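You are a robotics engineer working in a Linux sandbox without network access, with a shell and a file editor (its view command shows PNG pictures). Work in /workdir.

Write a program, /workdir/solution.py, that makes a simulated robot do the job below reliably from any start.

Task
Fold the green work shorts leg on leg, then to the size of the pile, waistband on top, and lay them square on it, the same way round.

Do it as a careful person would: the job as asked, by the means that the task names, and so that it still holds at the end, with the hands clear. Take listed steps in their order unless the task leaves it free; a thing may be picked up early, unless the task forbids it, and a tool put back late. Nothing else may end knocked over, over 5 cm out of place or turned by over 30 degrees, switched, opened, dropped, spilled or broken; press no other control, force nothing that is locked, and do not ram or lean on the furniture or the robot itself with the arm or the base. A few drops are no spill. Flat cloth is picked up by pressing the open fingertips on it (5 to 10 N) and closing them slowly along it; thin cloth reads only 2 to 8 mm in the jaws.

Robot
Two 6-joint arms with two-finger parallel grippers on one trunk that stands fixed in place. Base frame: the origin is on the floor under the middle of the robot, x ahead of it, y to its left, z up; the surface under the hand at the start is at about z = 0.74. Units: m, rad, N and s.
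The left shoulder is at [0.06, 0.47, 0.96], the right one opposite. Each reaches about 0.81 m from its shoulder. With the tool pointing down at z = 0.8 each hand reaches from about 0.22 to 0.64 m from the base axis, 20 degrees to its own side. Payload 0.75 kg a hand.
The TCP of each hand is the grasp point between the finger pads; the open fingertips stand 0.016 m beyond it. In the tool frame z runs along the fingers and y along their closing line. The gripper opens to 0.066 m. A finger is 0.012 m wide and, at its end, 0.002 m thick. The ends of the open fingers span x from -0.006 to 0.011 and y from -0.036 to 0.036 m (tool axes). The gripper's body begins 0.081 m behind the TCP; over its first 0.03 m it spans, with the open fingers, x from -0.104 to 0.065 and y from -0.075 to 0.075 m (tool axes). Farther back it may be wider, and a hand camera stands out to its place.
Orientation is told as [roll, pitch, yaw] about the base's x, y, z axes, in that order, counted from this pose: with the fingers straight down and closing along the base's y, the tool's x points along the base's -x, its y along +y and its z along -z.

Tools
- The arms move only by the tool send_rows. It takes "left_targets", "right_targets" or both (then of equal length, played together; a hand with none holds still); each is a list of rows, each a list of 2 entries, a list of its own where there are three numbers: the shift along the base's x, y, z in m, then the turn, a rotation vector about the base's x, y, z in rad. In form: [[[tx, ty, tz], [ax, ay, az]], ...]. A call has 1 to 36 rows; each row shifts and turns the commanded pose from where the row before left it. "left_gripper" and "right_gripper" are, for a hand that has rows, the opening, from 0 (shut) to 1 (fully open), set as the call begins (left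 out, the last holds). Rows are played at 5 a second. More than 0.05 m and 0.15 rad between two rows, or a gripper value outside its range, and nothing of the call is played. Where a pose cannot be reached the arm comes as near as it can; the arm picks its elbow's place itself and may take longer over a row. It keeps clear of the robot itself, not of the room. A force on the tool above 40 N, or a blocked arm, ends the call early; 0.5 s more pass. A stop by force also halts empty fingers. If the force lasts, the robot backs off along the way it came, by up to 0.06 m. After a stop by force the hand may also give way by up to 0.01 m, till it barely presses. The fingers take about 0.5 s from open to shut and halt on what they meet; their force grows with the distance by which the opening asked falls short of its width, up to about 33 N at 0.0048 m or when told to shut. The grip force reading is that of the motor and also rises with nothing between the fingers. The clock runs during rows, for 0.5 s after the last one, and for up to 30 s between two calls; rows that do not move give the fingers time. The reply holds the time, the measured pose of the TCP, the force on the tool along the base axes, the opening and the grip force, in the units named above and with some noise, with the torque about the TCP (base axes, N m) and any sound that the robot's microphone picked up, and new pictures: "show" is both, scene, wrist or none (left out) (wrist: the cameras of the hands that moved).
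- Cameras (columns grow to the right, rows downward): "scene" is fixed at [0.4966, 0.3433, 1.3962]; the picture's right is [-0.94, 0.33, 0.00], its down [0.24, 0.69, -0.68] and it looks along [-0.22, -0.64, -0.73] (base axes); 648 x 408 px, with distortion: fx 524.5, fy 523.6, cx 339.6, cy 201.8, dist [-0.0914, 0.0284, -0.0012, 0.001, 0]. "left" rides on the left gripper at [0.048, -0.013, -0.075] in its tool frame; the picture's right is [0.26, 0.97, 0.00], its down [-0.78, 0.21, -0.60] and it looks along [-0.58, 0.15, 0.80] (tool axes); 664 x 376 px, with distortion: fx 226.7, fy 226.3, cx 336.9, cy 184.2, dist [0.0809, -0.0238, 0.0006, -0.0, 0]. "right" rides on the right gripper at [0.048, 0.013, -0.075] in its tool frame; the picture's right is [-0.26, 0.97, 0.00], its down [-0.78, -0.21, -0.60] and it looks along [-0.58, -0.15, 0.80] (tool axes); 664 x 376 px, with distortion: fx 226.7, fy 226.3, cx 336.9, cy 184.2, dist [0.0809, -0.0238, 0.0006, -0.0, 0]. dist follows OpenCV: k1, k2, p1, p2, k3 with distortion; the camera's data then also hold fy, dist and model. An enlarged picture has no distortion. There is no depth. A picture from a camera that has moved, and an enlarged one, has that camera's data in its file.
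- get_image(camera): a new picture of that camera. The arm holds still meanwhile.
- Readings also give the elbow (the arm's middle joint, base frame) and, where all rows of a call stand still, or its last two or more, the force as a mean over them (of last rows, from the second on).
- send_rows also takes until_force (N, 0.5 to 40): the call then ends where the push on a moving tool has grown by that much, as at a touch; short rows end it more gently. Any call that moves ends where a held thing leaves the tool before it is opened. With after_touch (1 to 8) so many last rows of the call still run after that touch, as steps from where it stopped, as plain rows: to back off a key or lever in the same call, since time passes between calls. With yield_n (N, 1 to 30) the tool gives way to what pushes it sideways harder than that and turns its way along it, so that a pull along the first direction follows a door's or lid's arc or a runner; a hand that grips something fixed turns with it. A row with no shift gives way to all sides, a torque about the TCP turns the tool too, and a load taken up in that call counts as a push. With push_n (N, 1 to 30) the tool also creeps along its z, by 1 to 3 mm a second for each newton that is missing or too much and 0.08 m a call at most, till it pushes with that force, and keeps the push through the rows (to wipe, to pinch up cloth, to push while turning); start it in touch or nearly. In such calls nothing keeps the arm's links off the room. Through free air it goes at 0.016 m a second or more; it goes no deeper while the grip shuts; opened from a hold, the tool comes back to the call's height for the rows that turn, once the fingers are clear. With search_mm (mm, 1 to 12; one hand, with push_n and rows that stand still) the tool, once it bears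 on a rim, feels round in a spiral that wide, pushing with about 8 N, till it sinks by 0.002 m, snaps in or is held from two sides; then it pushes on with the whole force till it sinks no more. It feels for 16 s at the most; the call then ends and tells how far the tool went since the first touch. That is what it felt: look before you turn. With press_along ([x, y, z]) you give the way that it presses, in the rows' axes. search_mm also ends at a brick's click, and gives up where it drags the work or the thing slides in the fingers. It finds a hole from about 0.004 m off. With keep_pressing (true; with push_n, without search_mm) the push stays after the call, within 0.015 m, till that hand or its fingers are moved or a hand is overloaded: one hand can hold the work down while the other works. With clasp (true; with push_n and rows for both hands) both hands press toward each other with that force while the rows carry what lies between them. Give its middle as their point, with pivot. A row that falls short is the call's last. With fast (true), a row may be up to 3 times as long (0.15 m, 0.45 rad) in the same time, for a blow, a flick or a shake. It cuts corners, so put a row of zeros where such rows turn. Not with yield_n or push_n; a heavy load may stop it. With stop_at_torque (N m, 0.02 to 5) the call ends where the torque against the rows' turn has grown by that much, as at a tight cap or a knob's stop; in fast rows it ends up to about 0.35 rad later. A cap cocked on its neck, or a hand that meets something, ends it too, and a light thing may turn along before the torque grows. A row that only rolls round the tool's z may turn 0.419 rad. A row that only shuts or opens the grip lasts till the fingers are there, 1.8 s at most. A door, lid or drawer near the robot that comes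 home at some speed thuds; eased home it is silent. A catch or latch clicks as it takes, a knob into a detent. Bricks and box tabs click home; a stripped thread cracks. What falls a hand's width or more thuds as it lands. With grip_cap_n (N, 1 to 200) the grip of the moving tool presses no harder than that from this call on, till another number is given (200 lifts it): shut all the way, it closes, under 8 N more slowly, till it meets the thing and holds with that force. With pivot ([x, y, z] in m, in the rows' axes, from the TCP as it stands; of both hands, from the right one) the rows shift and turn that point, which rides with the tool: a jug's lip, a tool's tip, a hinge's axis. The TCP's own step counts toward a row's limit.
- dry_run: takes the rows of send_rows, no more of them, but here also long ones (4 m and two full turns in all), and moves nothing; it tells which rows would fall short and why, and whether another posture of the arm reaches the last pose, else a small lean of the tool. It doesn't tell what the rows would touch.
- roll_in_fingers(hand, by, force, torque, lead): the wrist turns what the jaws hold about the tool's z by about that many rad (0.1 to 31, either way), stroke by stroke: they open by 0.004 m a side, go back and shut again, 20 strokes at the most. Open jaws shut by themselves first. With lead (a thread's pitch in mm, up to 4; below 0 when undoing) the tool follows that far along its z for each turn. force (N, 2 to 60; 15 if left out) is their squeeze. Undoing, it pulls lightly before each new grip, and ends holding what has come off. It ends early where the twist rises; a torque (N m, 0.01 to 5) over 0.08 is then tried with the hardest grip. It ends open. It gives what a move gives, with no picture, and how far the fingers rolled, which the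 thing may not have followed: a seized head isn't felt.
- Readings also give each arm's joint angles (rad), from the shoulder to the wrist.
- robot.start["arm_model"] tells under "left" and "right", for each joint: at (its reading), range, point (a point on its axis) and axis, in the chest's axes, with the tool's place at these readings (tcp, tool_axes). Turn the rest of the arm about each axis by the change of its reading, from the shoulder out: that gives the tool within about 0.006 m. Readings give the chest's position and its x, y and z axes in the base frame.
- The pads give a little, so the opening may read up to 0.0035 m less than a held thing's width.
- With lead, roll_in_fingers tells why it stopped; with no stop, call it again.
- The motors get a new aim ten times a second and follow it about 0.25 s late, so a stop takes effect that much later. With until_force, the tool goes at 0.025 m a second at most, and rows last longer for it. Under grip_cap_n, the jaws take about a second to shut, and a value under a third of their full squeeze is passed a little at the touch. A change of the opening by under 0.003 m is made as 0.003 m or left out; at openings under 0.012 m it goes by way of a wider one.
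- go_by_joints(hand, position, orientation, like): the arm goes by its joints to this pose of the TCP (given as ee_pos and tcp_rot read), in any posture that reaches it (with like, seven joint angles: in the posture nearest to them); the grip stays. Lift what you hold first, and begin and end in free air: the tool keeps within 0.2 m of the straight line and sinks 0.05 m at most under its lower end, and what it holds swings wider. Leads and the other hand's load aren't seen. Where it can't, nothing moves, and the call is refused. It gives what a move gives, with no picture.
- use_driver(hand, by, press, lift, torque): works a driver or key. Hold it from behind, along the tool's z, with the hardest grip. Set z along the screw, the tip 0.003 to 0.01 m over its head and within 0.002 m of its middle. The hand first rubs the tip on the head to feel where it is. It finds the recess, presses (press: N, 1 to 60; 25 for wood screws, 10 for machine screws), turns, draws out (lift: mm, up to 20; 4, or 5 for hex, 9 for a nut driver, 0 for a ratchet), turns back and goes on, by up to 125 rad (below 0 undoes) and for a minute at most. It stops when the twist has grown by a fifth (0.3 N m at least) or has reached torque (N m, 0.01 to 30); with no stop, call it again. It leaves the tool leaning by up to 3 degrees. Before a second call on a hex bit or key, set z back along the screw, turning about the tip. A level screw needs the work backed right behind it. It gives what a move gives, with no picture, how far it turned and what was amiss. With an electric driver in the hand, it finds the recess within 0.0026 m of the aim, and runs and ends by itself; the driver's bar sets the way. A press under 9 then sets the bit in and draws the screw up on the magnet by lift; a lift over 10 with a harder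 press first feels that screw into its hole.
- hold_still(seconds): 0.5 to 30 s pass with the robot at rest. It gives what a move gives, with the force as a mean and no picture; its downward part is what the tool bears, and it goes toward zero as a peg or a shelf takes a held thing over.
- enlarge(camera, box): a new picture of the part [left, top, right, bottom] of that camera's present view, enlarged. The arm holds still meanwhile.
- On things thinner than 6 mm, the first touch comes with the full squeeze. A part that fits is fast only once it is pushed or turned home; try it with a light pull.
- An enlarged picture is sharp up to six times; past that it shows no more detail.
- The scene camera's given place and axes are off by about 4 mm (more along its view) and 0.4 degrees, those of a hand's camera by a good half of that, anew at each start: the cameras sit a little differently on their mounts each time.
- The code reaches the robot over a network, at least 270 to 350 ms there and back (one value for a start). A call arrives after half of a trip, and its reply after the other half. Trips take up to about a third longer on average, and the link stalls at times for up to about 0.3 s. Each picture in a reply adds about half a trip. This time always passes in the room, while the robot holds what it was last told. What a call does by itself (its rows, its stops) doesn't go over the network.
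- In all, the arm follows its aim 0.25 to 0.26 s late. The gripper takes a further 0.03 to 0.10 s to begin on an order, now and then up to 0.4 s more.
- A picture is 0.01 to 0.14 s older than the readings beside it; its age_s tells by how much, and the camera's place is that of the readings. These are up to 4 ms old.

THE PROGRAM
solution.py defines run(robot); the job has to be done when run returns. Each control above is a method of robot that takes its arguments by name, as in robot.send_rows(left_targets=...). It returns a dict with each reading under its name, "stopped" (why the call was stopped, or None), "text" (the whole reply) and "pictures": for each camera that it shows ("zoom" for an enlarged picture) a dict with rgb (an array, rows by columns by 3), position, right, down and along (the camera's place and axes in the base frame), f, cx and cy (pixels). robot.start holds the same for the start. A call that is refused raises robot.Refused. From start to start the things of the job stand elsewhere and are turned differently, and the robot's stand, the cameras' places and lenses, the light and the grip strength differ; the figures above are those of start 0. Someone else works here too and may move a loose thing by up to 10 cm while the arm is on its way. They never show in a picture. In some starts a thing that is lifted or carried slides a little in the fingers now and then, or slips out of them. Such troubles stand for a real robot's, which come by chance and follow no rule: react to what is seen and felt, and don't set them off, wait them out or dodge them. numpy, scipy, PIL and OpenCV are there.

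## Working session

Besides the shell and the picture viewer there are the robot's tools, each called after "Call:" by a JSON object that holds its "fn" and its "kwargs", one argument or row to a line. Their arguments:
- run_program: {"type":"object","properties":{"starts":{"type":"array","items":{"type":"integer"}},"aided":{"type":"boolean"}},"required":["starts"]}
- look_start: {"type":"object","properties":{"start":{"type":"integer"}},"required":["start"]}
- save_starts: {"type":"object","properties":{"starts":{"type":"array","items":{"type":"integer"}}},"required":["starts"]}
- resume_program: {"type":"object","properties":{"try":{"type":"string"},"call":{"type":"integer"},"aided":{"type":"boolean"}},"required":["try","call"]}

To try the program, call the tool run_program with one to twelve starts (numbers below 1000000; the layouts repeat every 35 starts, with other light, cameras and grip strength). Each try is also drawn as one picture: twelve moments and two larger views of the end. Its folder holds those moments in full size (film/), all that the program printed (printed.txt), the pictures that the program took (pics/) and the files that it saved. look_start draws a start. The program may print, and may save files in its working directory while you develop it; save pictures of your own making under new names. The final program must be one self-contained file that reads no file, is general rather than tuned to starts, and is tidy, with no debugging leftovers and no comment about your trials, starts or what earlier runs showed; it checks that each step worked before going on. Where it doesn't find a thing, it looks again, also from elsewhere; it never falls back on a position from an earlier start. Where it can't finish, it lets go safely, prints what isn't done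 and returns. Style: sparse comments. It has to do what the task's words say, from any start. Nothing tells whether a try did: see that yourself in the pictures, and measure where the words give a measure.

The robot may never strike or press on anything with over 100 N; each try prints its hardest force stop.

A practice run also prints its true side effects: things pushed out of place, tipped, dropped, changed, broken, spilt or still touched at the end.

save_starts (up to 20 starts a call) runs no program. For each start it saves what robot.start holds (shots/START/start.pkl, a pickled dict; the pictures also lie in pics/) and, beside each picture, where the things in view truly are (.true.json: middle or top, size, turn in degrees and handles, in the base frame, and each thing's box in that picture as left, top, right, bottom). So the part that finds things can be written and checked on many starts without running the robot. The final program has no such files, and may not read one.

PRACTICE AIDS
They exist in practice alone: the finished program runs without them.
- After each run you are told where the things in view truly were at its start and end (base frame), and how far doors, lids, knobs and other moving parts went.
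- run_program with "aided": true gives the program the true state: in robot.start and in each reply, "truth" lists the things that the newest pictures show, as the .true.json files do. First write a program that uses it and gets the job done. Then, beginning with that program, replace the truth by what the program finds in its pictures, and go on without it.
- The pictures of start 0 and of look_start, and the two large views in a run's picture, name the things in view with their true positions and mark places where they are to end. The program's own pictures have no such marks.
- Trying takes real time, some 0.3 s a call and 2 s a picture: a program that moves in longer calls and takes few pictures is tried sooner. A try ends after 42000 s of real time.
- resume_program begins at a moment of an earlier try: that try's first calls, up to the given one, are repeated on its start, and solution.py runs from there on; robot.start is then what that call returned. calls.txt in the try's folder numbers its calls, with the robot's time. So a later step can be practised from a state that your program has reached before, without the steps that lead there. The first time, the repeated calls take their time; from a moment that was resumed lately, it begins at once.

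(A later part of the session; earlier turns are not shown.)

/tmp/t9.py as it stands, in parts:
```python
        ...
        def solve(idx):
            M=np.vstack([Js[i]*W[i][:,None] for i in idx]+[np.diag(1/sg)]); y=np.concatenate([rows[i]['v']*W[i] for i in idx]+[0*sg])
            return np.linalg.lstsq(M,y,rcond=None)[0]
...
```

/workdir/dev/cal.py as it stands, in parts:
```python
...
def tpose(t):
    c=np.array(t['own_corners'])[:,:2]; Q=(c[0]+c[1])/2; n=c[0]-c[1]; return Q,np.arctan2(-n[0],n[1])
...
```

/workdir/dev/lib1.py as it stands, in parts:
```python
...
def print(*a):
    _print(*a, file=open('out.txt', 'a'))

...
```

View /workdir/runs/009_start1/film.png

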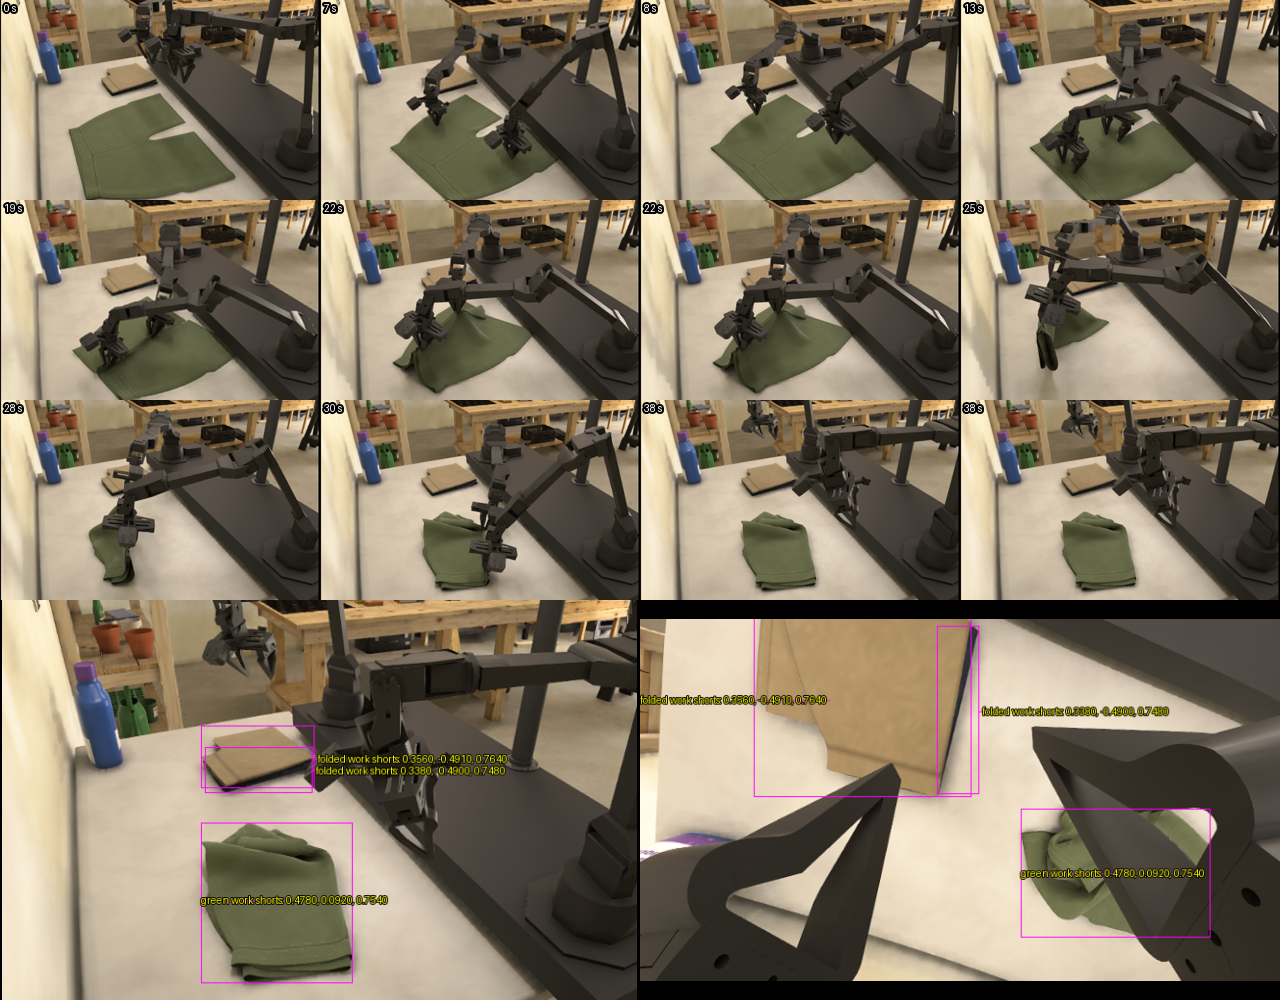

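```bash
cd /workdir; cat dev/z.py; cat /tmp/t3.py; echo; cat /tmp/t8.py; echo ----; cat /tmp/t9.py; ls runs/010_start316/pics | tail -8
```

```text
import pickle, json, numpy as np, cv2, sys
def rect(p,z,x0=0.05,x1=0.95,y0=-0.85,y1=0.65,res=0.002):
    xs=np.arange(x1,x0,-res); ys=np.arange(y1,y0,-res)
    X,Y=np.meshgrid(xs,ys,indexing='ij')
    P=np.stack([X,Y,np.full_like(X,z)],-1)-p['position']
    a=P@p['along']; u=P@p['right']/a; v=P@p['down']/a
    k1,k2,p1,p2,k3=p['dist']; r2=u*u+v*v; s=1+k1*r2+k2*r2*r2
    uu=u*s+2*p1*u*v+p2*(r2+2*u*u); vv=v*s+p1*(r2+2*v*v)+2*p2*u*v
    mx=(uu*p['f']+p['cx']).astype('f4'); my=(vv*p['fy']+p['cy']).astype('f4')
    mx[(a<0.02)|(r2>3.2)]=-10
    return cv2.remap(p['rgb'],mx,my,cv2.INTER_LINEAR)
if __name__=='__main__':
    ims=[]
    for s in [29,1,17,6,28,31]:
        d=pickle.load(open(f'shots/{s}/start.pkl','rb'))
        ims.append(rect(d['pictures']['scene'],0.743))
    cv2.imwrite('dev/o.png',np.vstack([np.hstack(ims[i:i+2]) for i in (0,2,4)])[...,::-1])
    d=pickle.load(open(f'shots/29/start.pkl','rb'))
    a=cv2.resize(d['pictures']['scene']['rgb'][90:300,0:210],None,fx=4,fy=4,interpolation=cv2.INTER_CUBIC)
    d=pickle.load(open(f'shots/22/start.pkl','rb'))
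    b=cv2.resize(d['pictures']['scene']['rgb'][90:300,0:210],None,fx=4,fy=4,interpolation=cv2.INTER_CUBIC)
    cv2.imwrite('dev/o2.png',np.hstack([a,b])[...,::-1])
import sys; sys.path.insert(0,'dev')
from fake import Fake
g={}; exec(open('solution.py').read(),g)
g['Bot'].save=lambda s:None
old=g['slide']
def slide(b,Q1,a1):
    old(b,Q1,a1); loc=g['loc']
    t=dict(b.r.st['truth'][0]); t['neck']=list(loc(Q1,a1,.48,0))+[0]; t['own_corners']=[list(loc(Q1,a1,*p))+[0] for p in ((0,.317),(0,-.317),(.476,-.197),(.476,.197))]
    b.r.st['truth']=[t]; b.last['truth']=[t]; return Q1,a1
g['slide']=slide
for s in [316,246,1,106]:
    print('=====',s); g['run'](Fake(g,s))

import sys; sys.path.insert(0,'dev')
exec(open('dev/cal.py').read().split("if __name__")[0])
def jac(am,q):
    at_=np.array(am['at']); P=np.array(am['point'],float); A=np.array(am['axis'],float)
    for j in range(len(q)):
        R=Rot.from_rotvec(A[j]*(q[j]-at_[j])).as_matrix()
        P[j+1:]=(P[j+1:]-P[j])@R.T+P[j]; A[j+1:]=A[j+1:]@R.T
    k=[0,1,3,4,5,6]
    return (P+[0,0,0.96])[k],A[k]
out={}
for s in [316, 3, 4, 80, 12, 21, 26, 0, 2, 33, 17, 8]:
    d=pickle.load(open(f'shots/{s}/start.pkl','rb')); L=pickle.load(open(f'runs/010_start{s}/log.pkl','rb'))
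    t=json.load(open(glob.glob(f'shots/{s}/pics/*scene.true.json')[0]))['things'][0]
    for h in SH:
        wb=white(d['pictures'][h]); rows=[]
        for r in [d]+[x[1] for x in L]:
            q=np.array(r[h+'_joint angles'])
            p=r['pictures'][h]; f=camfit(p,wb,*tpose(t),sig=0.03)
            if f is None or f[1][:3].max()>0.015: continue
            R=rpy(r[h+'_tcp_rot']); tcp=np.array(r[h+'_ee_pos'])
            P,A=jac(d['arm_model'][h],q)
            rows.append(dict(P=P,A=A,v=f[0],sd=f[1],R=R,tcp=tcp,o=np.array(p['position']),q=q))
        out[s,h]=rows
pickle.dump(out,open('/tmp/cal.pkl','wb'))
----
exec(open('dev/lib1.py').read()); print=_print
out=pickle.load(open('/tmp/cal.pkl','rb'))
def sk(v): return np.array([[0,-v[2],v[1]],[v[2],0,-v[0]],[-v[1],v[0],0]])
def cols(r,kind):
    A,P,o,R,t=r['A'],r['P'],r['o'],r['R'],r['tcp']
    if kind=='joint': return np.r_[A.T,np.cross(A,o-P).T],[0.01]*3+[0.04]*3
    if kind=='jointtcp': return np.r_[A.T,np.cross(A,o-t).T],[0.01]*3+[0.04]*3
    if kind=='big': return np.r_[A.T,np.cross(A,o-P).T][:,:3],[0.01]*3
    if kind=='wristtcp': return np.r_[A.T,np.cross(A,o-t).T][:,3:],[0.04]*3
    if kind=='tool': return np.r_[np.zeros((3,3)),R],[0.01]*3
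    if kind=='base': return np.r_[np.zeros((3,3)),np.eye(3)],[0.01]*3
    if kind=='toolrot': return np.r_[R,-sk(o-t)@R],[0.02]*3
    if kind=='baserot': return np.r_[np.eye(3),-sk(o-t)],[0.02]*3
for model in (['joint'],['jointtcp'],['joint','tool'],['joint','base'],['big','wristtcp'],['big','wristtcp','base'],['big','wristtcp','tool'],['joint','tool','base'],['joint','tool','toolrot'],['joint','tool','base','toolrot','baserot'],['toolrot','base']):
    E=[];X=[]
    for k,rows in out.items():
        Js=[np.hstack([cols(r,m)[0] for m in model]) for r in rows]; sg=np.concatenate([cols(rows[0],m)[1] for m in model])
        W=[1/np.hypot(r['sd'],[0.003]*3+[0.001]*3) for r in rows]
        def solve(idx):
            M=np.vstack([Js[i]*W[i][:,None] for i in idx]+[np.diag(1/sg)]); y=np.concatenate([rows[i]['v']*W[i] for i in idx]+[0*sg])
            return np.linalg.lstsq(M,y,rcond=None)[0]
        X.append(solve(range(len(rows))))
        for i in range(len(rows)):
            e=rows[i]['v']-Js[i]@solve([j for j in range(len(rows)) if j!=i]); E.append(np.r_[np.degrees(e[:3]),1000*e[3:]])
    E=np.array(E); print(model,len(E),(np.median(abs(E),0)*1.48).round(2),'  sd',(np.array(X).std(0)*1000).round(0),'mean',(np.array(X).mean(0)*1000).round(0))
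012_right.json
012_right.png
014_left.json
014_left.png
014_right.json
014_right.png
014_scene.json
014_scene.png
```

```bash
cd /workdir; cat > /tmp/a1.py <<'E'
exec(open('dev/cal.py').read().split("if __name__")[0])
d=pickle.load(open('shots/1/start.pkl','rb'))
am=d['arm_model']['right']
for k in ('at','range','point','axis'): print(k,np.array(am[k]).round(3).tolist())
print(d['text'][-900:])
print(d['pictures']['left'].keys())
for s in range(35):
    T=json.load(open(glob.glob(f'shots/{s}/pics/*scene.true.json')[0]))['things']
    P=[t for f in glob.glob(f'shots/{s}/pics/*.true.json') for t in json.load(open(f))['things'] if t['name'].startswith('folded') and t['centre'][2]>0.757]
    Q,a=tpose(T[0]); print(s,Q.round(2),round(np.degrees(a)),T[0]['centre'][2],(P[0]['centre'],P[0]['yaw']+90) if P else None)
E
python3 /tmp/a1.py
```

```text
at [0.924, 0.379, 0.0, 1.219, -0.0, 1.557, 0.922]
range [[-3.054, 3.054], [-1.815, 1.222], [0.0, 0.0], [0.035, 3.107], [-3.054, 3.054], [-1.833, 2.199], [-3.054, 3.054]]
point [[0.06, -0.47, -0.048], [0.06, -0.47, 0.0], [0.06, -0.47, 0.0], [0.16, -0.337, 0.257], [0.281, -0.178, 0.251], [0.341, -0.098, 0.249], [0.34, -0.099, 0.144]]
axis [[0.0, 0.0, 1.0], [-0.798, 0.603, 0.0], [0.0, 0.0, 0.0], [-0.798, 0.603, 0.0], [0.603, 0.798, -0.027], [-0.798, 0.603, -0.0], [-0.008, -0.01, -1.0]]
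t: 0.0
left_ee_pos: [0.3237, 0.1442, 1.0426]
left_tcp_rot: [0.01, 0.007, -0.002]
left_ft_force: [0.2, -0.7, -0.3]
left_wrist_torque: [0.0, 0.02, -0.01]
left_width: 0.066
left_grasp_force: 0.1
left_joint angles: [0.89, 0.213, 0.0, 1.353, 0.0, 1.59, 0.888]
left_elbow: [0.137, 0.3751, 1.2412]
right_ee_pos: [0.3394, -0.1004, 1.009]
right_tcp_rot: [-0.011, 0.007, 0.0]
right_ft_force: [0.0, -0.6, 0.4]
right_wrist_torque: [-0.04, 0.04, -0.04]
right_width: 0.066
right_grasp_force: 0.0
right_joint angles: [0.923, 0.379, 0.0, 1.218, 0.0, 1.557, 0.922]
right_elbow: [0.16, -0.3374, 1.217]
chest position: [-0.0, 0.0001, 0.9602]
chest axes: [[1.0, -0.0004, 0.0], [0.0004, 1.0, 0.0], [0.0, 0.0, 1.0]]
dict_keys(['position', 'right', 'down', 'along', 'f', 'cx', 'cy', 'fy', 'dist', 'model', 'age_s', 'rgb'])
0 [ 0.23 -0.08] 0 0.743 None
1 [0.23 0.07] 1 0.743 ([0.356, -0.491, 0.764], 8.0)
2 [0.18 0.02] 0 0.743 None
3 [0.18 0.02] 0 0.743 None
4 [ 0.18 -0.03] 0 0.743 None
5 [0.18 0.02] 0 0.743 ([0.479, -0.518, 0.764], 20.0)
6 [0.18 0.02] 0 0.743 None
7 [0.18 0.02] 0 0.743 None
8 [0.18 0.02] 0 0.743 None
9 [0.18 0.02] 0 0.743 None
10 [0.23 0.12] 0 0.743 None
11 [ 0.18 -0.03] 0 0.743 None
12 [0.18 0.07] 0 0.743 None
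13 [0.21 0.1 ] -3 0.743 None
14 [0.18 0.02] 0 0.743 None
15 [ 0.18 -0.03] 0 0.743 ([0.388, -0.557, 0.764], 4.0)
16 [0.18 0.07] 0 0.743 ([0.387, -0.466, 0.764], 22.0)
17 [0.28 0.12] 0 0.743 None
18 [0.18 0.02] 0 0.743 None
19 [0.28 0.12] 0 0.743 None
20 [0.18 0.02] 0 0.743 ([0.394, -0.504, 0.764], -11.0)
21 [ 0.18 -0.03] 0 0.743 None
22 [0.23 0.07] 0 0.743 None
23 [ 0.18 -0.03] 0 0.743 None
24 [0.28 0.12] 0 0.743 ([0.466, -0.44, 0.764], 2.0)
25 [0.22 0.14] -2 0.743 None
26 [0.23 0.14] -2 0.743 ([0.39, -0.453, 0.764], 0.0)
27 [0.18 0.02] 0 0.743 None
28 [0.23 0.02] 0 0.743 ([0.352, -0.577, 0.764], -7.0)
29 [0.18 0.02] 0 0.743 ([0.449, -0.499, 0.764], 17.0)
30 [0.23 0.07] 0 0.743 None
31 [0.18 0.02] 0 0.743 ([0.438, -0.55, 0.764], -16.0)
32 [0.18 0.02] 0 0.743 None
33 [0.18 0.12] 0 0.743 None
34 [0.22 0.12] 0 0.743 None
```

```bash
cd /workdir; cat > dev/core.py <<'E'
import numpy as np
import cv2
from scipy.spatial import cKDTree
from scipy.spatial.transform import Rotation as Rot

HANDS = ('left', 'right')
SHOULDER = {'left': np.array([0.06, 0.47, 0.96]), 'right': np.array([0.06, -0.47, 0.96])}
UPPER, FORE, HAND, CRANK = 0.3059, 0.300, 0.1997, 0.1974
DOWN = np.diag([-1.0, 1.0, -1.0])
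TIP = np.array([0.0025, 0, 0.016])
HULL = np.array([(x, y, z) for x, w, z in [(0.065, 0.035, -0.081), (0.035, 0.075, -0.081), (-0.035, 0.075, -0.081),
                                           (-0.104, 0.03, -0.081), (0.02, 0.055, -0.04), (0.04, 0.05, -0.15)] for y in (w, -w)])
TURNS = np.stack(np.meshgrid(*[np.linspace(-1, 1, 15)] * 2, [0.0]), -1).reshape(-1, 3)
ZT = 0.742
Z = np.array([0, 0, 1.0])
D = np.radians


# ---------------------------------------------------------------- geometry

def u(a):
    return np.array([np.cos(a), np.sin(a)])


def at(xy, z):
    return np.array([xy[0], xy[1], z])


def rot2(a):
    return np.array([[np.cos(a), -np.sin(a)], [np.sin(a), np.cos(a)]])


def turn(v):
    return Rot.from_rotvec(v).as_matrix()


def between(A, B):
    return Rot.from_matrix(B @ A.T).as_rotvec()


def heading(v):
    return np.arctan2(v[1], v[0])


def wrap(a):
    return (a + np.pi) % (2 * np.pi) - np.pi


def ori(yaw=0.0, pitch=0.0, roll=0.0):
    """Tool axes; pitch leans the fingers toward the heading, roll to its left."""
    return Rot.from_euler('ZXY', [yaw, roll, -pitch]).as_matrix() @ DOWN


def posture(hand, tip, R):
    """Wrist distance, azimuth and the slopes of upper arm and forearm."""
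    w = tip - R @ TIP - HAND * R[..., 2] - SHOULDER[hand]
    r = np.hypot(w[..., 0], w[..., 1])
    d = np.hypot(r, w[..., 2])
    upper = np.arctan2(r, w[..., 2]) - np.arccos(np.minimum(1.0, (UPPER**2 + d * d - FORE**2) / (2 * UPPER * d)))
    fore = np.arctan2(r - UPPER * np.sin(upper), w[..., 2] - UPPER * np.cos(upper))
    return d, np.arctan2(w[..., 1], w[..., 0]), upper, fore


def strain(hand, tip, R, sink=0.0):
    """How far a pose exceeds the arm's range or meets the table or the robot's plate."""
    d, az, upper, fore = posture(hand, tip - sink * Z, R)
    ca, sa, cb, sb = np.cos(az), np.sin(az), np.cos(fore), np.sin(fore)
    B = np.moveaxis(np.array([[sb * ca, sb * sa, cb], [-sa, ca, 0 * ca], [cb * ca, cb * sa, -sb]]), (0, 1), (-2, -1)) @ R
    q5 = np.arctan2(B[..., 1, 2], B[..., 2, 2])
    q6 = np.arccos(np.clip(B[..., 0, 2], -1, 1))
    ax = B[..., 1, :] * np.cos(q5)[..., None] - B[..., 2, :] * np.sin(q5)[..., None]
    q7 = np.arctan2(-ax[..., 0], ax[..., 1])
    hull = tip + (HULL - TIP) @ np.swapaxes(R, -1, -2)
    return np.maximum([d - 0.588, 0.1 * (upper - CRANK - 1.17), 0.1 * (abs(q5) - 1.3), 0.1 * (0.45 - q6), 0.1 * (q6 - 2.1),
                       0.1 * (abs(q7) - 2.8), ZT + 0.015 - hull[..., 2].min(-1),
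                       np.minimum(0.183 - hull[..., 0], 0.845 - hull[..., 2]).max(-1)], 0)


def hinges(hand, tip, R, point):
    """Turn and shift at a point of the hand per unit of each joint's and the base's error."""
    _, az, upper, fore = posture(hand, tip, R)
    side = at(u(az + np.pi / 2), 0)
    along = at(np.sin(fore) * u(az), np.cos(fore))
    bend = np.cross(along, R[:, 2])
    A = np.array([Z, side, side, along, bend / np.linalg.norm(bend), R[:, 2]])
    S = SHOULDER[hand]
    P = np.array([S, S, S + UPPER * at(np.sin(upper) * u(az), np.cos(upper))] + [tip - R @ TIP] * 3)
    return np.block([[A.T, np.zeros((3, 3))], [np.cross(A, point - P).T, np.eye(3)]])


def tool(reading, hand):
    R = Rot.from_euler('xyz', reading[hand + '_tcp_rot']).as_matrix() @ DOWN
    return reading[hand + '_ee_pos'] + R @ TIP, R


# ---------------------------------------------------------------- pictures

class View:
    """A picture with its camera; `place` applies the calibration."""

    def __init__(self, camera, reading):
        pic = reading['pictures'][camera]
        self.camera, self.rgb = camera, pic['rgb']
        self.K = np.array([[pic['f'], 0, pic['cx']], [0, pic.get('fy', pic['f']), pic['cy']], [0, 0, 1]])
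        self.dist = np.array(pic.get('dist', np.zeros(5)), float)
        self.o = self.o0 = np.array(pic['position'], float)
        self.A = self.A0 = np.array([pic['right'], pic['down'], pic['along']], float).T
        self.J = np.zeros((6, len(SPREAD)))
        if camera == 'scene':
            self.J[:, 30:] = np.eye(6)
        else:
            k = 15 * HANDS.index(camera)
            self.J[:, k:k + 9] = hinges(camera, *tool(reading, camera), self.o0)
            self.J[:, k + 9:k + 15] = np.kron(np.eye(2), self.A0)

    def place(self, errors):
        e = self.J @ errors
        self.o, self.A = self.o0 + e[3:], turn(e[:3]) @ self.A0
        return self

    def local(self, px):
        n = cv2.undistortPoints(np.asarray(px, float).reshape(-1, 1, 2), self.K, self.dist).reshape(-1, 2)
        return np.c_[n, np.ones(len(n))]

    def hit(self, local, z):
        d = local @ self.A.T
        return self.o[:2] + d[:, :2] * ((z - self.o[2]) / np.minimum(d[:, 2], -1e-3))[:, None]

    def project(self, P):
        c = (np.asarray(P, float) - self.o) @ self.A
        depth = np.maximum(c[..., 2], 0.01)
        x, y = c[..., 0] / depth, c[..., 1] / depth
        k1, k2, p1, p2, _ = self.dist
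        r2 = x * x + y * y
        s = 1 + k1 * r2 + k2 * r2 * r2
        px = np.stack([x * s + 2 * p1 * x * y + p2 * (r2 + 2 * x * x), y * s + p1 * (r2 + 2 * y * y) + 2 * p2 * x * y], -1)
        px = px * self.K.diagonal()[:2] + self.K[:2, 2]
        px[(c[..., 2] < 0.01) | (r2 > 3.2)] = -99
        return px

    def inside(self, px, margin=0):
        h, w = self.rgb.shape[:2]
        return (px[..., 0] >= margin) & (px[..., 1] >= margin) & (px[..., 0] < w - 1 - margin) & (px[..., 1] < h - 1 - margin)

    def sample(self, image, px):
        h, w = image.shape[:2]
        return image[np.clip(np.rint(px[..., 1]).astype(int), 0, h - 1), np.clip(np.rint(px[..., 0]).astype(int), 0, w - 1)]

    def white(self):
        """The colour cast, from the brightest part of the table."""
        P = np.stack(np.meshgrid(np.arange(0.22, 0.78, 0.006), np.arange(-0.72, 0.5, 0.006), [ZT]), -1).reshape(-1, 3)
        px = self.project(P)
        c = self.sample(cv2.blur(self.rgb, (3, 3)), px[self.inside(px)]).astype(float)
        c = c[c.max(1) < 253] if (c.max(1) < 253).mean() > 0.5 else c
        w = np.log(np.median(c[c.min(1) >= np.percentile(c.min(1), 92)], 0) + 2)
        return w - w[1]

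    def segment(self, white):
        L = np.log(cv2.GaussianBlur(self.rgb.astype('f4'), (0, 0), 1.0) + 2) - white.astype('f4')
        self.light, g, y = L[..., 1], L[..., 1] - L[..., 0], L[..., 1] - L[..., 2]
        self.green = clean((g > 0.035) & (y > 0.13) & (g + 0.6 * y > 0.15) & (g < 0.3) & (self.light > 3.2))
        self.rim = self.outline(self.green)
        return self

    def outline(self, mask, count=200):
        """Rays through the mask's edge against a lighter ground, and one pixel farther out."""
        pts, normals = [np.zeros((0, 2))], [np.zeros((0, 2))]
        k = np.arange(-5, 5.1, 0.5)
        for c in cv2.findContours(mask, cv2.RETR_LIST, cv2.CHAIN_APPROX_NONE)[0]:
            c = c[:, 0].astype(float)
            if len(c) < 50:
                continue
            t = np.roll(c, -3, 0) - np.roll(c, 3, 0)
            n = np.c_[-t[:, 1], t[:, 0]] / np.maximum(np.linalg.norm(t, axis=1), 1e-6)[:, None]
            q = (c[:, None] + k[None, :, None] * n[:, None]).astype('f4')
            across = cv2.remap(self.light, q[..., 0], q[..., 1], cv2.INTER_LINEAR, borderMode=cv2.BORDER_REPLICATE)
            ok = self.inside(c, 6) & (across[:, -3:].mean(1) > across[:, :3].mean(1) + 0.2)
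            slope = np.maximum(np.diff(np.exp(across), axis=1), 0)**2 + 1e-9
            pts.append((c + ((slope * (k[1:] - 0.25)).sum(1) / slope.sum(1))[:, None] * n)[ok])
            normals.append(n[ok])
        pts, normals = np.vstack(pts), np.vstack(normals)
        step = max(3, len(pts) // count)
        if len(pts) < 30:
            return np.zeros((0, 3)), np.zeros((0, 3))
        return self.local(pts[::step]), self.local((pts + normals)[::step])

    def edges(self, rim, z):
        """Edge points on the level z, their outward normals and the size of a pixel there."""
        g = self.hit(rim[0], z)
        n = self.hit(rim[1], z) - g
        size = np.linalg.norm(n, axis=1) + 1e-9
        return g, n / size[:, None], size


def clean(mask, k=5):
    disc = cv2.getStructuringElement(cv2.MORPH_ELLIPSE, (k, k))
    return cv2.morphologyEx(cv2.morphologyEx(mask.astype('u1'), cv2.MORPH_OPEN, disc), cv2.MORPH_CLOSE, np.ones((3, 3), 'u1'))


class Shape:
    def __init__(self, polygon):
        self.polygon = np.asarray(polygon, float)
        sign = np.sign(cv2.contourArea(self.polygon.astype('f4'), True))
        P, N = [], []
        for a, b in zip(self.polygon, np.roll(self.polygon, -1, 0)):
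            length = np.linalg.norm(b - a)
            k = int(length / 0.002) + 1
            P.append(a + (b - a) * ((np.arange(k) + 0.5) / k)[:, None])
            N.append(np.tile(sign * np.array([b[1] - a[1], a[0] - b[0]]) / length, (k, 1)))
        self.P, self.N = np.vstack(P), np.vstack(N)
        self.tree = cKDTree(np.c_[self.P, 0.02 * self.N])

    def match(self, pose, g, n):
        """Nearest like-facing outline points: their distance, the offset along their normals, the normals."""
        R = rot2(pose[2])
        p = (g - pose[:2]) @ R
        gap, i = self.tree.query(np.c_[p, 0.02 * n @ R])
        return gap, ((p - self.P[i]) * self.N[i]).sum(1), self.N[i] @ R.T


def loc(pose, s, l=0.0):
    return pose[:2] + rot2(pose[2]) @ [s, l]


# Half of the shorts' outline, from the hem line toward the waist and from the centre seam outward.
HALF = np.array([(0.188, 0), (0.185, 0.006), (0.175, 0.0125), (0.16, 0.017), (-0.002, 0.034), (-0.003, 0.321), (0.16, 0.306),
                 (0.175, 0.302), (0.19, 0.29), (0.21, 0.289), (0.26, 0.28), (0.3, 0.2695), (0.34, 0.255), (0.38, 0.237),
                 (0.41, 0.221), (0.44, 0.204), (0.48, 0.204), (0.48, 0)])
FLAT = Shape(np.vstack([HALF, HALF[-2:0:-1] * [1, -1]]))

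# Likely errors: per arm six joints, the base and the camera's mount; then the scene camera.
MOUNT = [0.004] * 3 + [0.002] * 3
SPREAD = np.array(([0.005, 0.006, 0.008, 0.048, 0.025, 0.05] + [0.004] * 3 + MOUNT) * 2 + [0.007] * 3 + [0.004] * 3)


def calibrate(looks, poses, errors, scales=(0.03, 0.02, 0.012, 0.008, 0.005, 0.003, 0.002, 0.002, 0.002)):
    """Fits the arms' and cameras' errors and the flat shorts' pose at each look to all their outlines."""
    m, poses = len(SPREAD), np.array(poses, float)
    size = m + poses.size
    for scale in scales:
        H, b = np.zeros((size, size)), np.zeros(size)
        H[:m, :m], b[:m] = np.diag(SPREAD**-2), -errors / SPREAD**2
        H[m:, m:] = np.eye(poses.size) * 100
        for i, views in enumerate(looks):
            own = slice(m + 3 * i, m + 3 * i + 3)
            for view in views:
                g, n, pixel = view.place(errors).edges(view.rim, ZT - 0.001)
                gap, r, N = FLAT.match(poses[i], g, n)
                sigma = np.hypot(0.7 * pixel, 0.001)
                w = (gap < 0.02 + 3 * scale) * (pixel < 0.01) / (5 * sigma)**2 / (1 + (r / np.maximum(scale, sigma))**2)
                ray = np.c_[g - view.o[:2], np.full(len(g), ZT - view.o[2])]
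                lift = np.c_[N, -(N * ray[:, :2]).sum(1) / ray[:, 2]]
                arm = g - poses[i, :2]
                G = np.zeros((len(g), size))
                G[:, :m] = np.c_[np.cross(ray, lift), lift] @ view.J
                G[:, own] = np.c_[-N, N[:, 0] * arm[:, 1] - N[:, 1] * arm[:, 0]]
                H += G.T @ (w[:, None] * G)
                b -= G.T @ (w * r)
            if i:
                G = np.zeros((3, size))
                G[:, own], G[:, own.start - 3:own.start] = np.eye(3), -np.eye(3)
                r = poses[i] - poses[i - 1]
                w = np.array([1, 1, 0.1]) / 0.0005**2 / (1 + (np.linalg.norm(r * [1, 1, 0.3]) / (0.5 * scale))**4)
                H += G.T @ (w[:, None] * G)
                b -= G.T @ (w * r)
        step = np.linalg.solve(H, b)
        errors, poses = errors + step[:m], poses + step[m:].reshape(-1, 3)
    return errors, poses


def locate(shape, views, z, guess, span=(0.15, 0.15, 0.3), part='rim'):
    """The pose of a flat shape that suits the views' edges best, and the share of the edges that lie on it."""
    g, n, pixel = (np.concatenate(x) for x in zip(*[v.edges(getattr(v, part), z) for v in views]))
    keep = (pixel < 0.008) & (np.linalg.norm(g - guess[:2], axis=1) < 0.6 + span[0])
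    g, n, pixel = g[keep], n[keep], pixel[keep]
    if len(g) < 20:
        return np.array(guess, float), 0.0
    best = []
    few = slice(None, None, max(1, len(g) // 120))
    for da in np.arange(-span[2], span[2] + 0.01, 0.1):
        R = rot2(guess[2] + da)
        i, j = np.nonzero(n[few] @ R @ shape.N[::3].T > 0.93)
        votes = g[few][i] - shape.P[::3][j] @ R.T - guess[:2]
        bins = [np.arange(-s - 0.03, s + 0.031, 0.01) for s in span[:2]]
        count = cv2.GaussianBlur(np.histogram2d(*votes.T, bins)[0], (0, 0), 1.0)
        a, b = np.unravel_index(count.argmax(), count.shape)
        best.append((count[a, b], bins[0][a] + 0.005, bins[1][b] + 0.005, da))
    pose = guess + np.array(max(best)[1:])
    for scale in (0.02, 0.012, 0.008, 0.005, 0.004, 0.003):
        gap, r, N = shape.match(pose, g, n)
        w = (gap < 0.02 + 3 * scale) / (1 + (r / scale)**2) / np.hypot(pixel, 0.002)**2
        arm = g - pose[:2]
        G = np.c_[N, N[:, 1] * arm[:, 0] - N[:, 0] * arm[:, 1]]
        pose = pose + np.linalg.solve(G.T @ (w[:, None] * G) + 1e3 * np.eye(3), G.T @ (w * r))
    return pose, np.mean((gap < 0.025) & (abs(r) < 0.008))
E
cat > /tmp/a2.py <<'E'
exec(open('dev/core.py').read())
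import pickle,json,glob,time
np.set_printoptions(precision=4, suppress=True, linewidth=200)
def tpose(t):
    c=np.array(t['own_corners'])[:,:2]; Q=(c[0]+c[1])/2; n=c[0]-c[1]; return np.r_[Q,np.arctan2(-n[0],n[1])]
test={'left':[((0.62,0.2),ori(0.35,0.3))],'right':[((0.26,0.05),ori(0.35)),((0.4,-0.02),ori(0))]}
for s in [316, 3, 4, 80, 12, 21, 26, 0, 2, 33, 17, 8]:
    d=pickle.load(open(f'shots/{s}/start.pkl','rb')); L=[x[1] for x in pickle.load(open(f'runs/010_start{s}/log.pkl','rb'))]
    T=tpose(json.load(open(glob.glob(f'shots/{s}/pics/*scene.true.json')[0]))['things'][0])
    wb={c:View(c,d).white() for c in d['pictures']}
    looks=[[View(c,r).segment(wb[c]) for c in r['pictures']] for r in [d]+L]
    t0=time.time()
    p0,q=locate(FLAT,looks[0],ZT,np.array([0.22,0.04,0]))
    def ev(e):
        o=[]
        for h in HANDS:
            for xy,R in test[h]:
                k=15*HANDS.index(h); x=hinges(h,at(xy,ZT),R,at(xy,ZT))@e[k:k+9]; o+= [np.degrees(x[:3]@R[:,0]),*(1000*x[3:5])]
        return np.array(o)
    e,P=calibrate(looks,[p0]*len(looks),np.zeros(36)); ref=ev(e)
    print(s,'p0',((p0-T)*1000).round(0),round(q,2),'full',((P.mean(0)-T)*1000).round(1),ref.round(1))
    for idx in ([0],[0,2],[0,2,5],[0,3,5]):
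        t0=time.time(); e,P=calibrate([looks[i] for i in idx],[p0]*len(idx),np.zeros(36)); print('     ',idx,((P.mean(0)-T)*1000).round(1),(ev(e)-ref).round(1),round(time.time()-t0,2))
E
python3 /tmp/a2.py
```

```text
316 p0 [ 8. -4.  8.] 0.56 full [0.5 0.5 2.5] [-1.1  0.6  5.4  0.2  2.6 -6.7  0.4  2.  -6.5]
      [0] [ 2.6 -0.7  4.8] [ 0.2  0.8 -1.4  0.5 -1.8  3.5  0.4 -1.3  3.3] 0.01
      [0, 2] [0.9 0.7 5.4] [-0.   1.5  0.4 -0.2 -1.6  1.6 -0.2 -1.1  1.3] 0.01
      [0, 2, 5] [1.  1.3 6. ] [-0.   0.8  0.3 -0.2 -1.6  0.8 -0.3 -1.3  0.6] 0.02
      [0, 3, 5] [0.3 1.7 3.6] [-0.1  0.8  0.4 -0.1 -1.6  1.4 -0.1 -1.2  1.2] 0.02
3 p0 [ 1.  3. 11.] 0.6 full [ 4.3 -1.4  1.3] [ 0.7  1.4  1.4 -1.9  3.9  1.6 -1.9  4.   0.6]
      [0] [ 1.3 -3.   8.3] [ 0.2 -1.6 -3.2 -0.  -4.5 -0.  -0.1 -4.5  1.2] 0.01
      [0, 2] [ 2.6 -3.3  7.9] [ 0.  -1.6 -3.4  0.2 -5.   0.3  0.2 -5.1  1.5] 0.01
      [0, 2, 5] [ 3.5 -1.6 -1. ] [ 0.1 -1.6 -1.9  0.1 -4.4 -0.5  0.1 -4.7  0.7] 0.02
      [0, 3, 5] [ 2.9 -1.2 -2. ] [ 0.  -1.7 -2.1  0.  -4.1 -0.   0.  -4.3  1.2] 0.02
4 p0 [ 0. -8. 26.] 0.49 full [ 3.9 -1.6  4.1] [-0.7  1.2  2.8 -3.4 -0.3  6.7 -3.5  1.3  5.4]
      [0] [-2.6 -2.4  5. ] [ 0.2 -1.5 -2.6  0.2 -1.5 -2.3  0.2 -2.3 -1.1] 0.01
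      [0, 2] [-1.  -2.2  1.6] [-0.  -1.2 -1.8  0.2 -2.8 -1.9  0.3 -3.6 -0.6] 0.01
      [0, 2, 5] [ 0.2 -1.7 -0.4] [ 0.  -1.9 -1.4  0.2 -2.  -1.5  0.2 -2.7 -0.4] 0.02
      [0, 3, 5] [ 0.  -1.9 -0.4] [-0.  -2.  -1.7  0.2 -2.2 -1.2  0.2 -2.9  0. ] 0.02
80 p0 [ 1. -5. 13.] 0.81 full [4.8 1.1 1.4] [ 0.5  2.4  2.8 -1.1  4.2 -2.7 -0.9  3.8 -3.5]
      [0] [2.6 1.1 3.7] [-0.3 -1.9 -2.6  0.  -4.1  1.7  0.  -3.5  2.5] 0.01
      [0, 2] [ 3.8  1.9 -0. ] [-0.1 -1.1 -1.6  0.  -3.9  0.7  0.  -3.5  1.4] 0.01
      [0, 2, 5] [3.9 1.4 5.8] [ 0.  -2.4 -2.  -0.1 -3.  -0.2 -0.1 -2.6  0.4] 0.02
      [0, 3, 5] [2.2 1.1 5.7] [-0.1 -2.1 -1.3  0.  -3.6  0.1 -0.  -3.2  0.8] 0.02
12 p0 [-8.  8. 15.] 0.7 full [ 1.2  3.2 -1.8] [ 1.4  1.1  7.3  1.7 -0.2  3.1  1.7  0.   1.9]
      [0] [-4.6  2.   3.4] [-0.  -2.9 -6.  -0.3  0.1 -2.8 -0.2 -0.1 -1.7] 0.01
      [0, 2] [-2.8  2.5  0.1] [-0.  -3.9 -5.8  0.   0.5 -2.8  0.   0.2 -1.8] 0.01
      [0, 2, 5] [-2.2  3.6 -5.6] [-0.  -5.2 -5.7 -0.   2.3 -0.6 -0.   2.5  0.1] 0.02
      [0, 3, 5] [-2.1  3.1 -4.3] [ 0.  -4.3 -3.8 -0.   2.2 -2.1  0.   2.2 -1.6] 0.02
21 p0 [-3.  8. 49.] 0.5 full [  3.    4.  -10.5] [3.1 1.4 3.5 1.7 2.5 2.8 1.6 2.5 1.5]
      [0] [ 1.6  4.7 -8.3] [-0.2 -2.4 -3.4 -0.3 -0.4 -3.4 -0.4 -0.4 -2.5] 0.01
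      [0, 2] [ 1.8  2.4 -7.9] [-0.1 -2.8 -4.6  0.2 -0.6 -1.5  0.2 -0.6 -0.6] 0.01
      [0, 2, 5] [  1.7   3.9 -19.8] [-0.  -2.2 -3.5  0.1  1.  -0.8  0.1  1.1 -0.2] 0.02
      [0, 3, 5] [  1.6   4.1 -18.5] [ 0.  -1.4 -3.4  0.1  0.4 -1.1  0.1  0.4 -0.4] 0.02
26 p0 [  4.  29. -17.] 0.48 full [ 6.   1.6 -8.2] [ 2.4  3.6  0.5  3.4  4.4 -3.2  3.3  3.8 -4.4]
      [0] [ 3.1  3.8 -7.9] [ 0.  -3.7 -4.2 -0.6 -0.5 -1.3 -0.6 -0.5 -0.6] 0.01
      [0, 2] [ 3.4  2.  -8. ] [-0.  -5.2 -4.2  0.1  0.5 -0.5  0.1  0.6  0.2] 0.01
      [0, 2, 5] [ 3.7  1.4 -1.7] [-0.  -6.6 -4.  -0.1  2.8  0.  -0.1  3.   0.2] 0.02
      [0, 3, 5] [ 2.6  1.5 -5.5] [ 0.  -4.4 -2.6 -0.   1.5 -0.5 -0.   1.5 -0.2] 0.02
0 p0 [ 4.  0. -5.] 0.6 full [ 5.6  0.8 -7.8] [ 3.5  3.4 -2.   0.4  4.9  4.8  0.3  5.2  3.5]
      [0] [ 2.7  3.  -7.1] [-0.5 -3.3 -2.6 -1.  -2.4 -2.8 -1.  -2.5 -1.8] 0.01
      [0, 2] [ 2.4  0.7 -4.2] [-0.3 -2.4 -3.2 -0.2 -3.7 -2.  -0.2 -3.9 -0.7] 0.01
      [0, 2, 5] [  1.8   1.1 -14.2] [-0.2 -1.4 -1.5  0.1 -3.6 -1.4  0.1 -3.9 -0.2] 0.02
      [0, 3, 5] [  1.1   1.1 -11.6] [-0.  -0.9 -1.9  0.  -3.5 -1.7  0.  -3.9 -0.6] 0.02
2 p0 [ 1. -6.  4.] 0.48 full [ 2.1 -3.5  7.3] [-2.1  1.6  2.4  0.4  0.5 -7.6  0.5  0.1 -7.7]
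      [0] [-2.3 -2.8 -0.2] [ 0.  -0.4 -0.7  0.4 -1.4  4.8  0.4 -1.4  5.1] 0.01
      [0, 2] [-2.2 -1.5  4.5] [-0.1  0.2  1.1 -0.1 -1.6  2.3 -0.1 -1.6  2.5] 0.01
      [0, 2, 5] [-1.6 -1.8  7.1] [-0.1 -0.1  1.4 -0.2 -0.8  1.7 -0.2 -0.9  1.7] 0.02
      [0, 3, 5] [-0.5 -0.8  6.5] [-0.3  0.1  1.  -0.1 -1.1  1.3 -0.1 -1.3  1.3] 0.02
33 p0 [-10.   7.  -8.] 0.57 full [ 6.8 -2.4  7. ] [-1.2  2.5 -0.8  2.4  5.1  1.2  2.2  6.   0.2]
      [0] [-1.9 -3.1  1.4] [-0.9  0.9  3.9 -0.2 -3.8 -2.3 -0.2 -4.9 -1.7] 0.01
      [0, 2] [-0.9  0.2 -7.5] [-0.5  0.3  1.6  0.  -2.9 -1.9  0.1 -4.1 -1.3] 0.01
      [0, 2, 5] [-1.6 -3.6 14.3] [-0.2 -4.  -0.1  0.   0.4  1.5  0.  -0.2  1.6] 0.02
      [0, 3, 5] [-1.9 -5.9 21.3] [-0.2 -3.2  3.   0.  -0.5 -0.9  0.  -1.4 -0.8] 0.02
17 p0 [ -3. -10.  -2.] 0.6 full [ 2.4 -0.3  2.4] [-1.1  1.8  3.8 -0.3 -5.5  6.  -0.6 -3.8  5.6]
      [0] [ 2.3 -5.1  8.5] [ 0.1 -1.5 -3.4  0.3  3.2 -1.7  0.3  2.  -1.5] 0.01
      [0, 2] [ 0.9 -4.4  5.1] [-0.1 -1.8 -5.1  0.5  3.8  0.9  0.5  2.8  1.1] 0.02
      [0, 2, 5] [ 0.5 -3.5  2.2] [-0.1 -2.  -5.2  0.4  2.   0.8  0.4  1.1  1.4] 0.02
      [0, 3, 5] [ 0.6 -3.   4.4] [-0.2 -1.7 -4.7  0.2  2.4 -0.3  0.2  1.5  0.2] 0.02
8 p0 [ -4.  -1. -17.] 0.64 full [ 2.  -3.8  5.3] [-3.3  0.4  4.2 -0.2  0.5  0.9 -0.3  1.3 -0. ]
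      [0] [-2.4 -2.6 -8.1] [ 0.2 -0.8  0.1  0.4 -0.1 -2.6  0.4 -1.  -1.8] 0.01
      [0, 2] [-2.6 -3.1 -7.3] [ 0.1 -0.2  0.5  0.3 -0.8 -2.7  0.3 -1.7 -1.9] 0.02
      [0, 2, 5] [-2.2 -4.2  1.7] [ 0.1 -2.1 -0.6  0.1  0.3 -2.6  0.1 -0.6 -1.9] 0.02
      [0, 3, 5] [-1.5 -3.7  1. ] [-0.1 -1.8 -1.2  0.1  0.1 -1.8  0.1 -0.7 -1.1] 0.02
```

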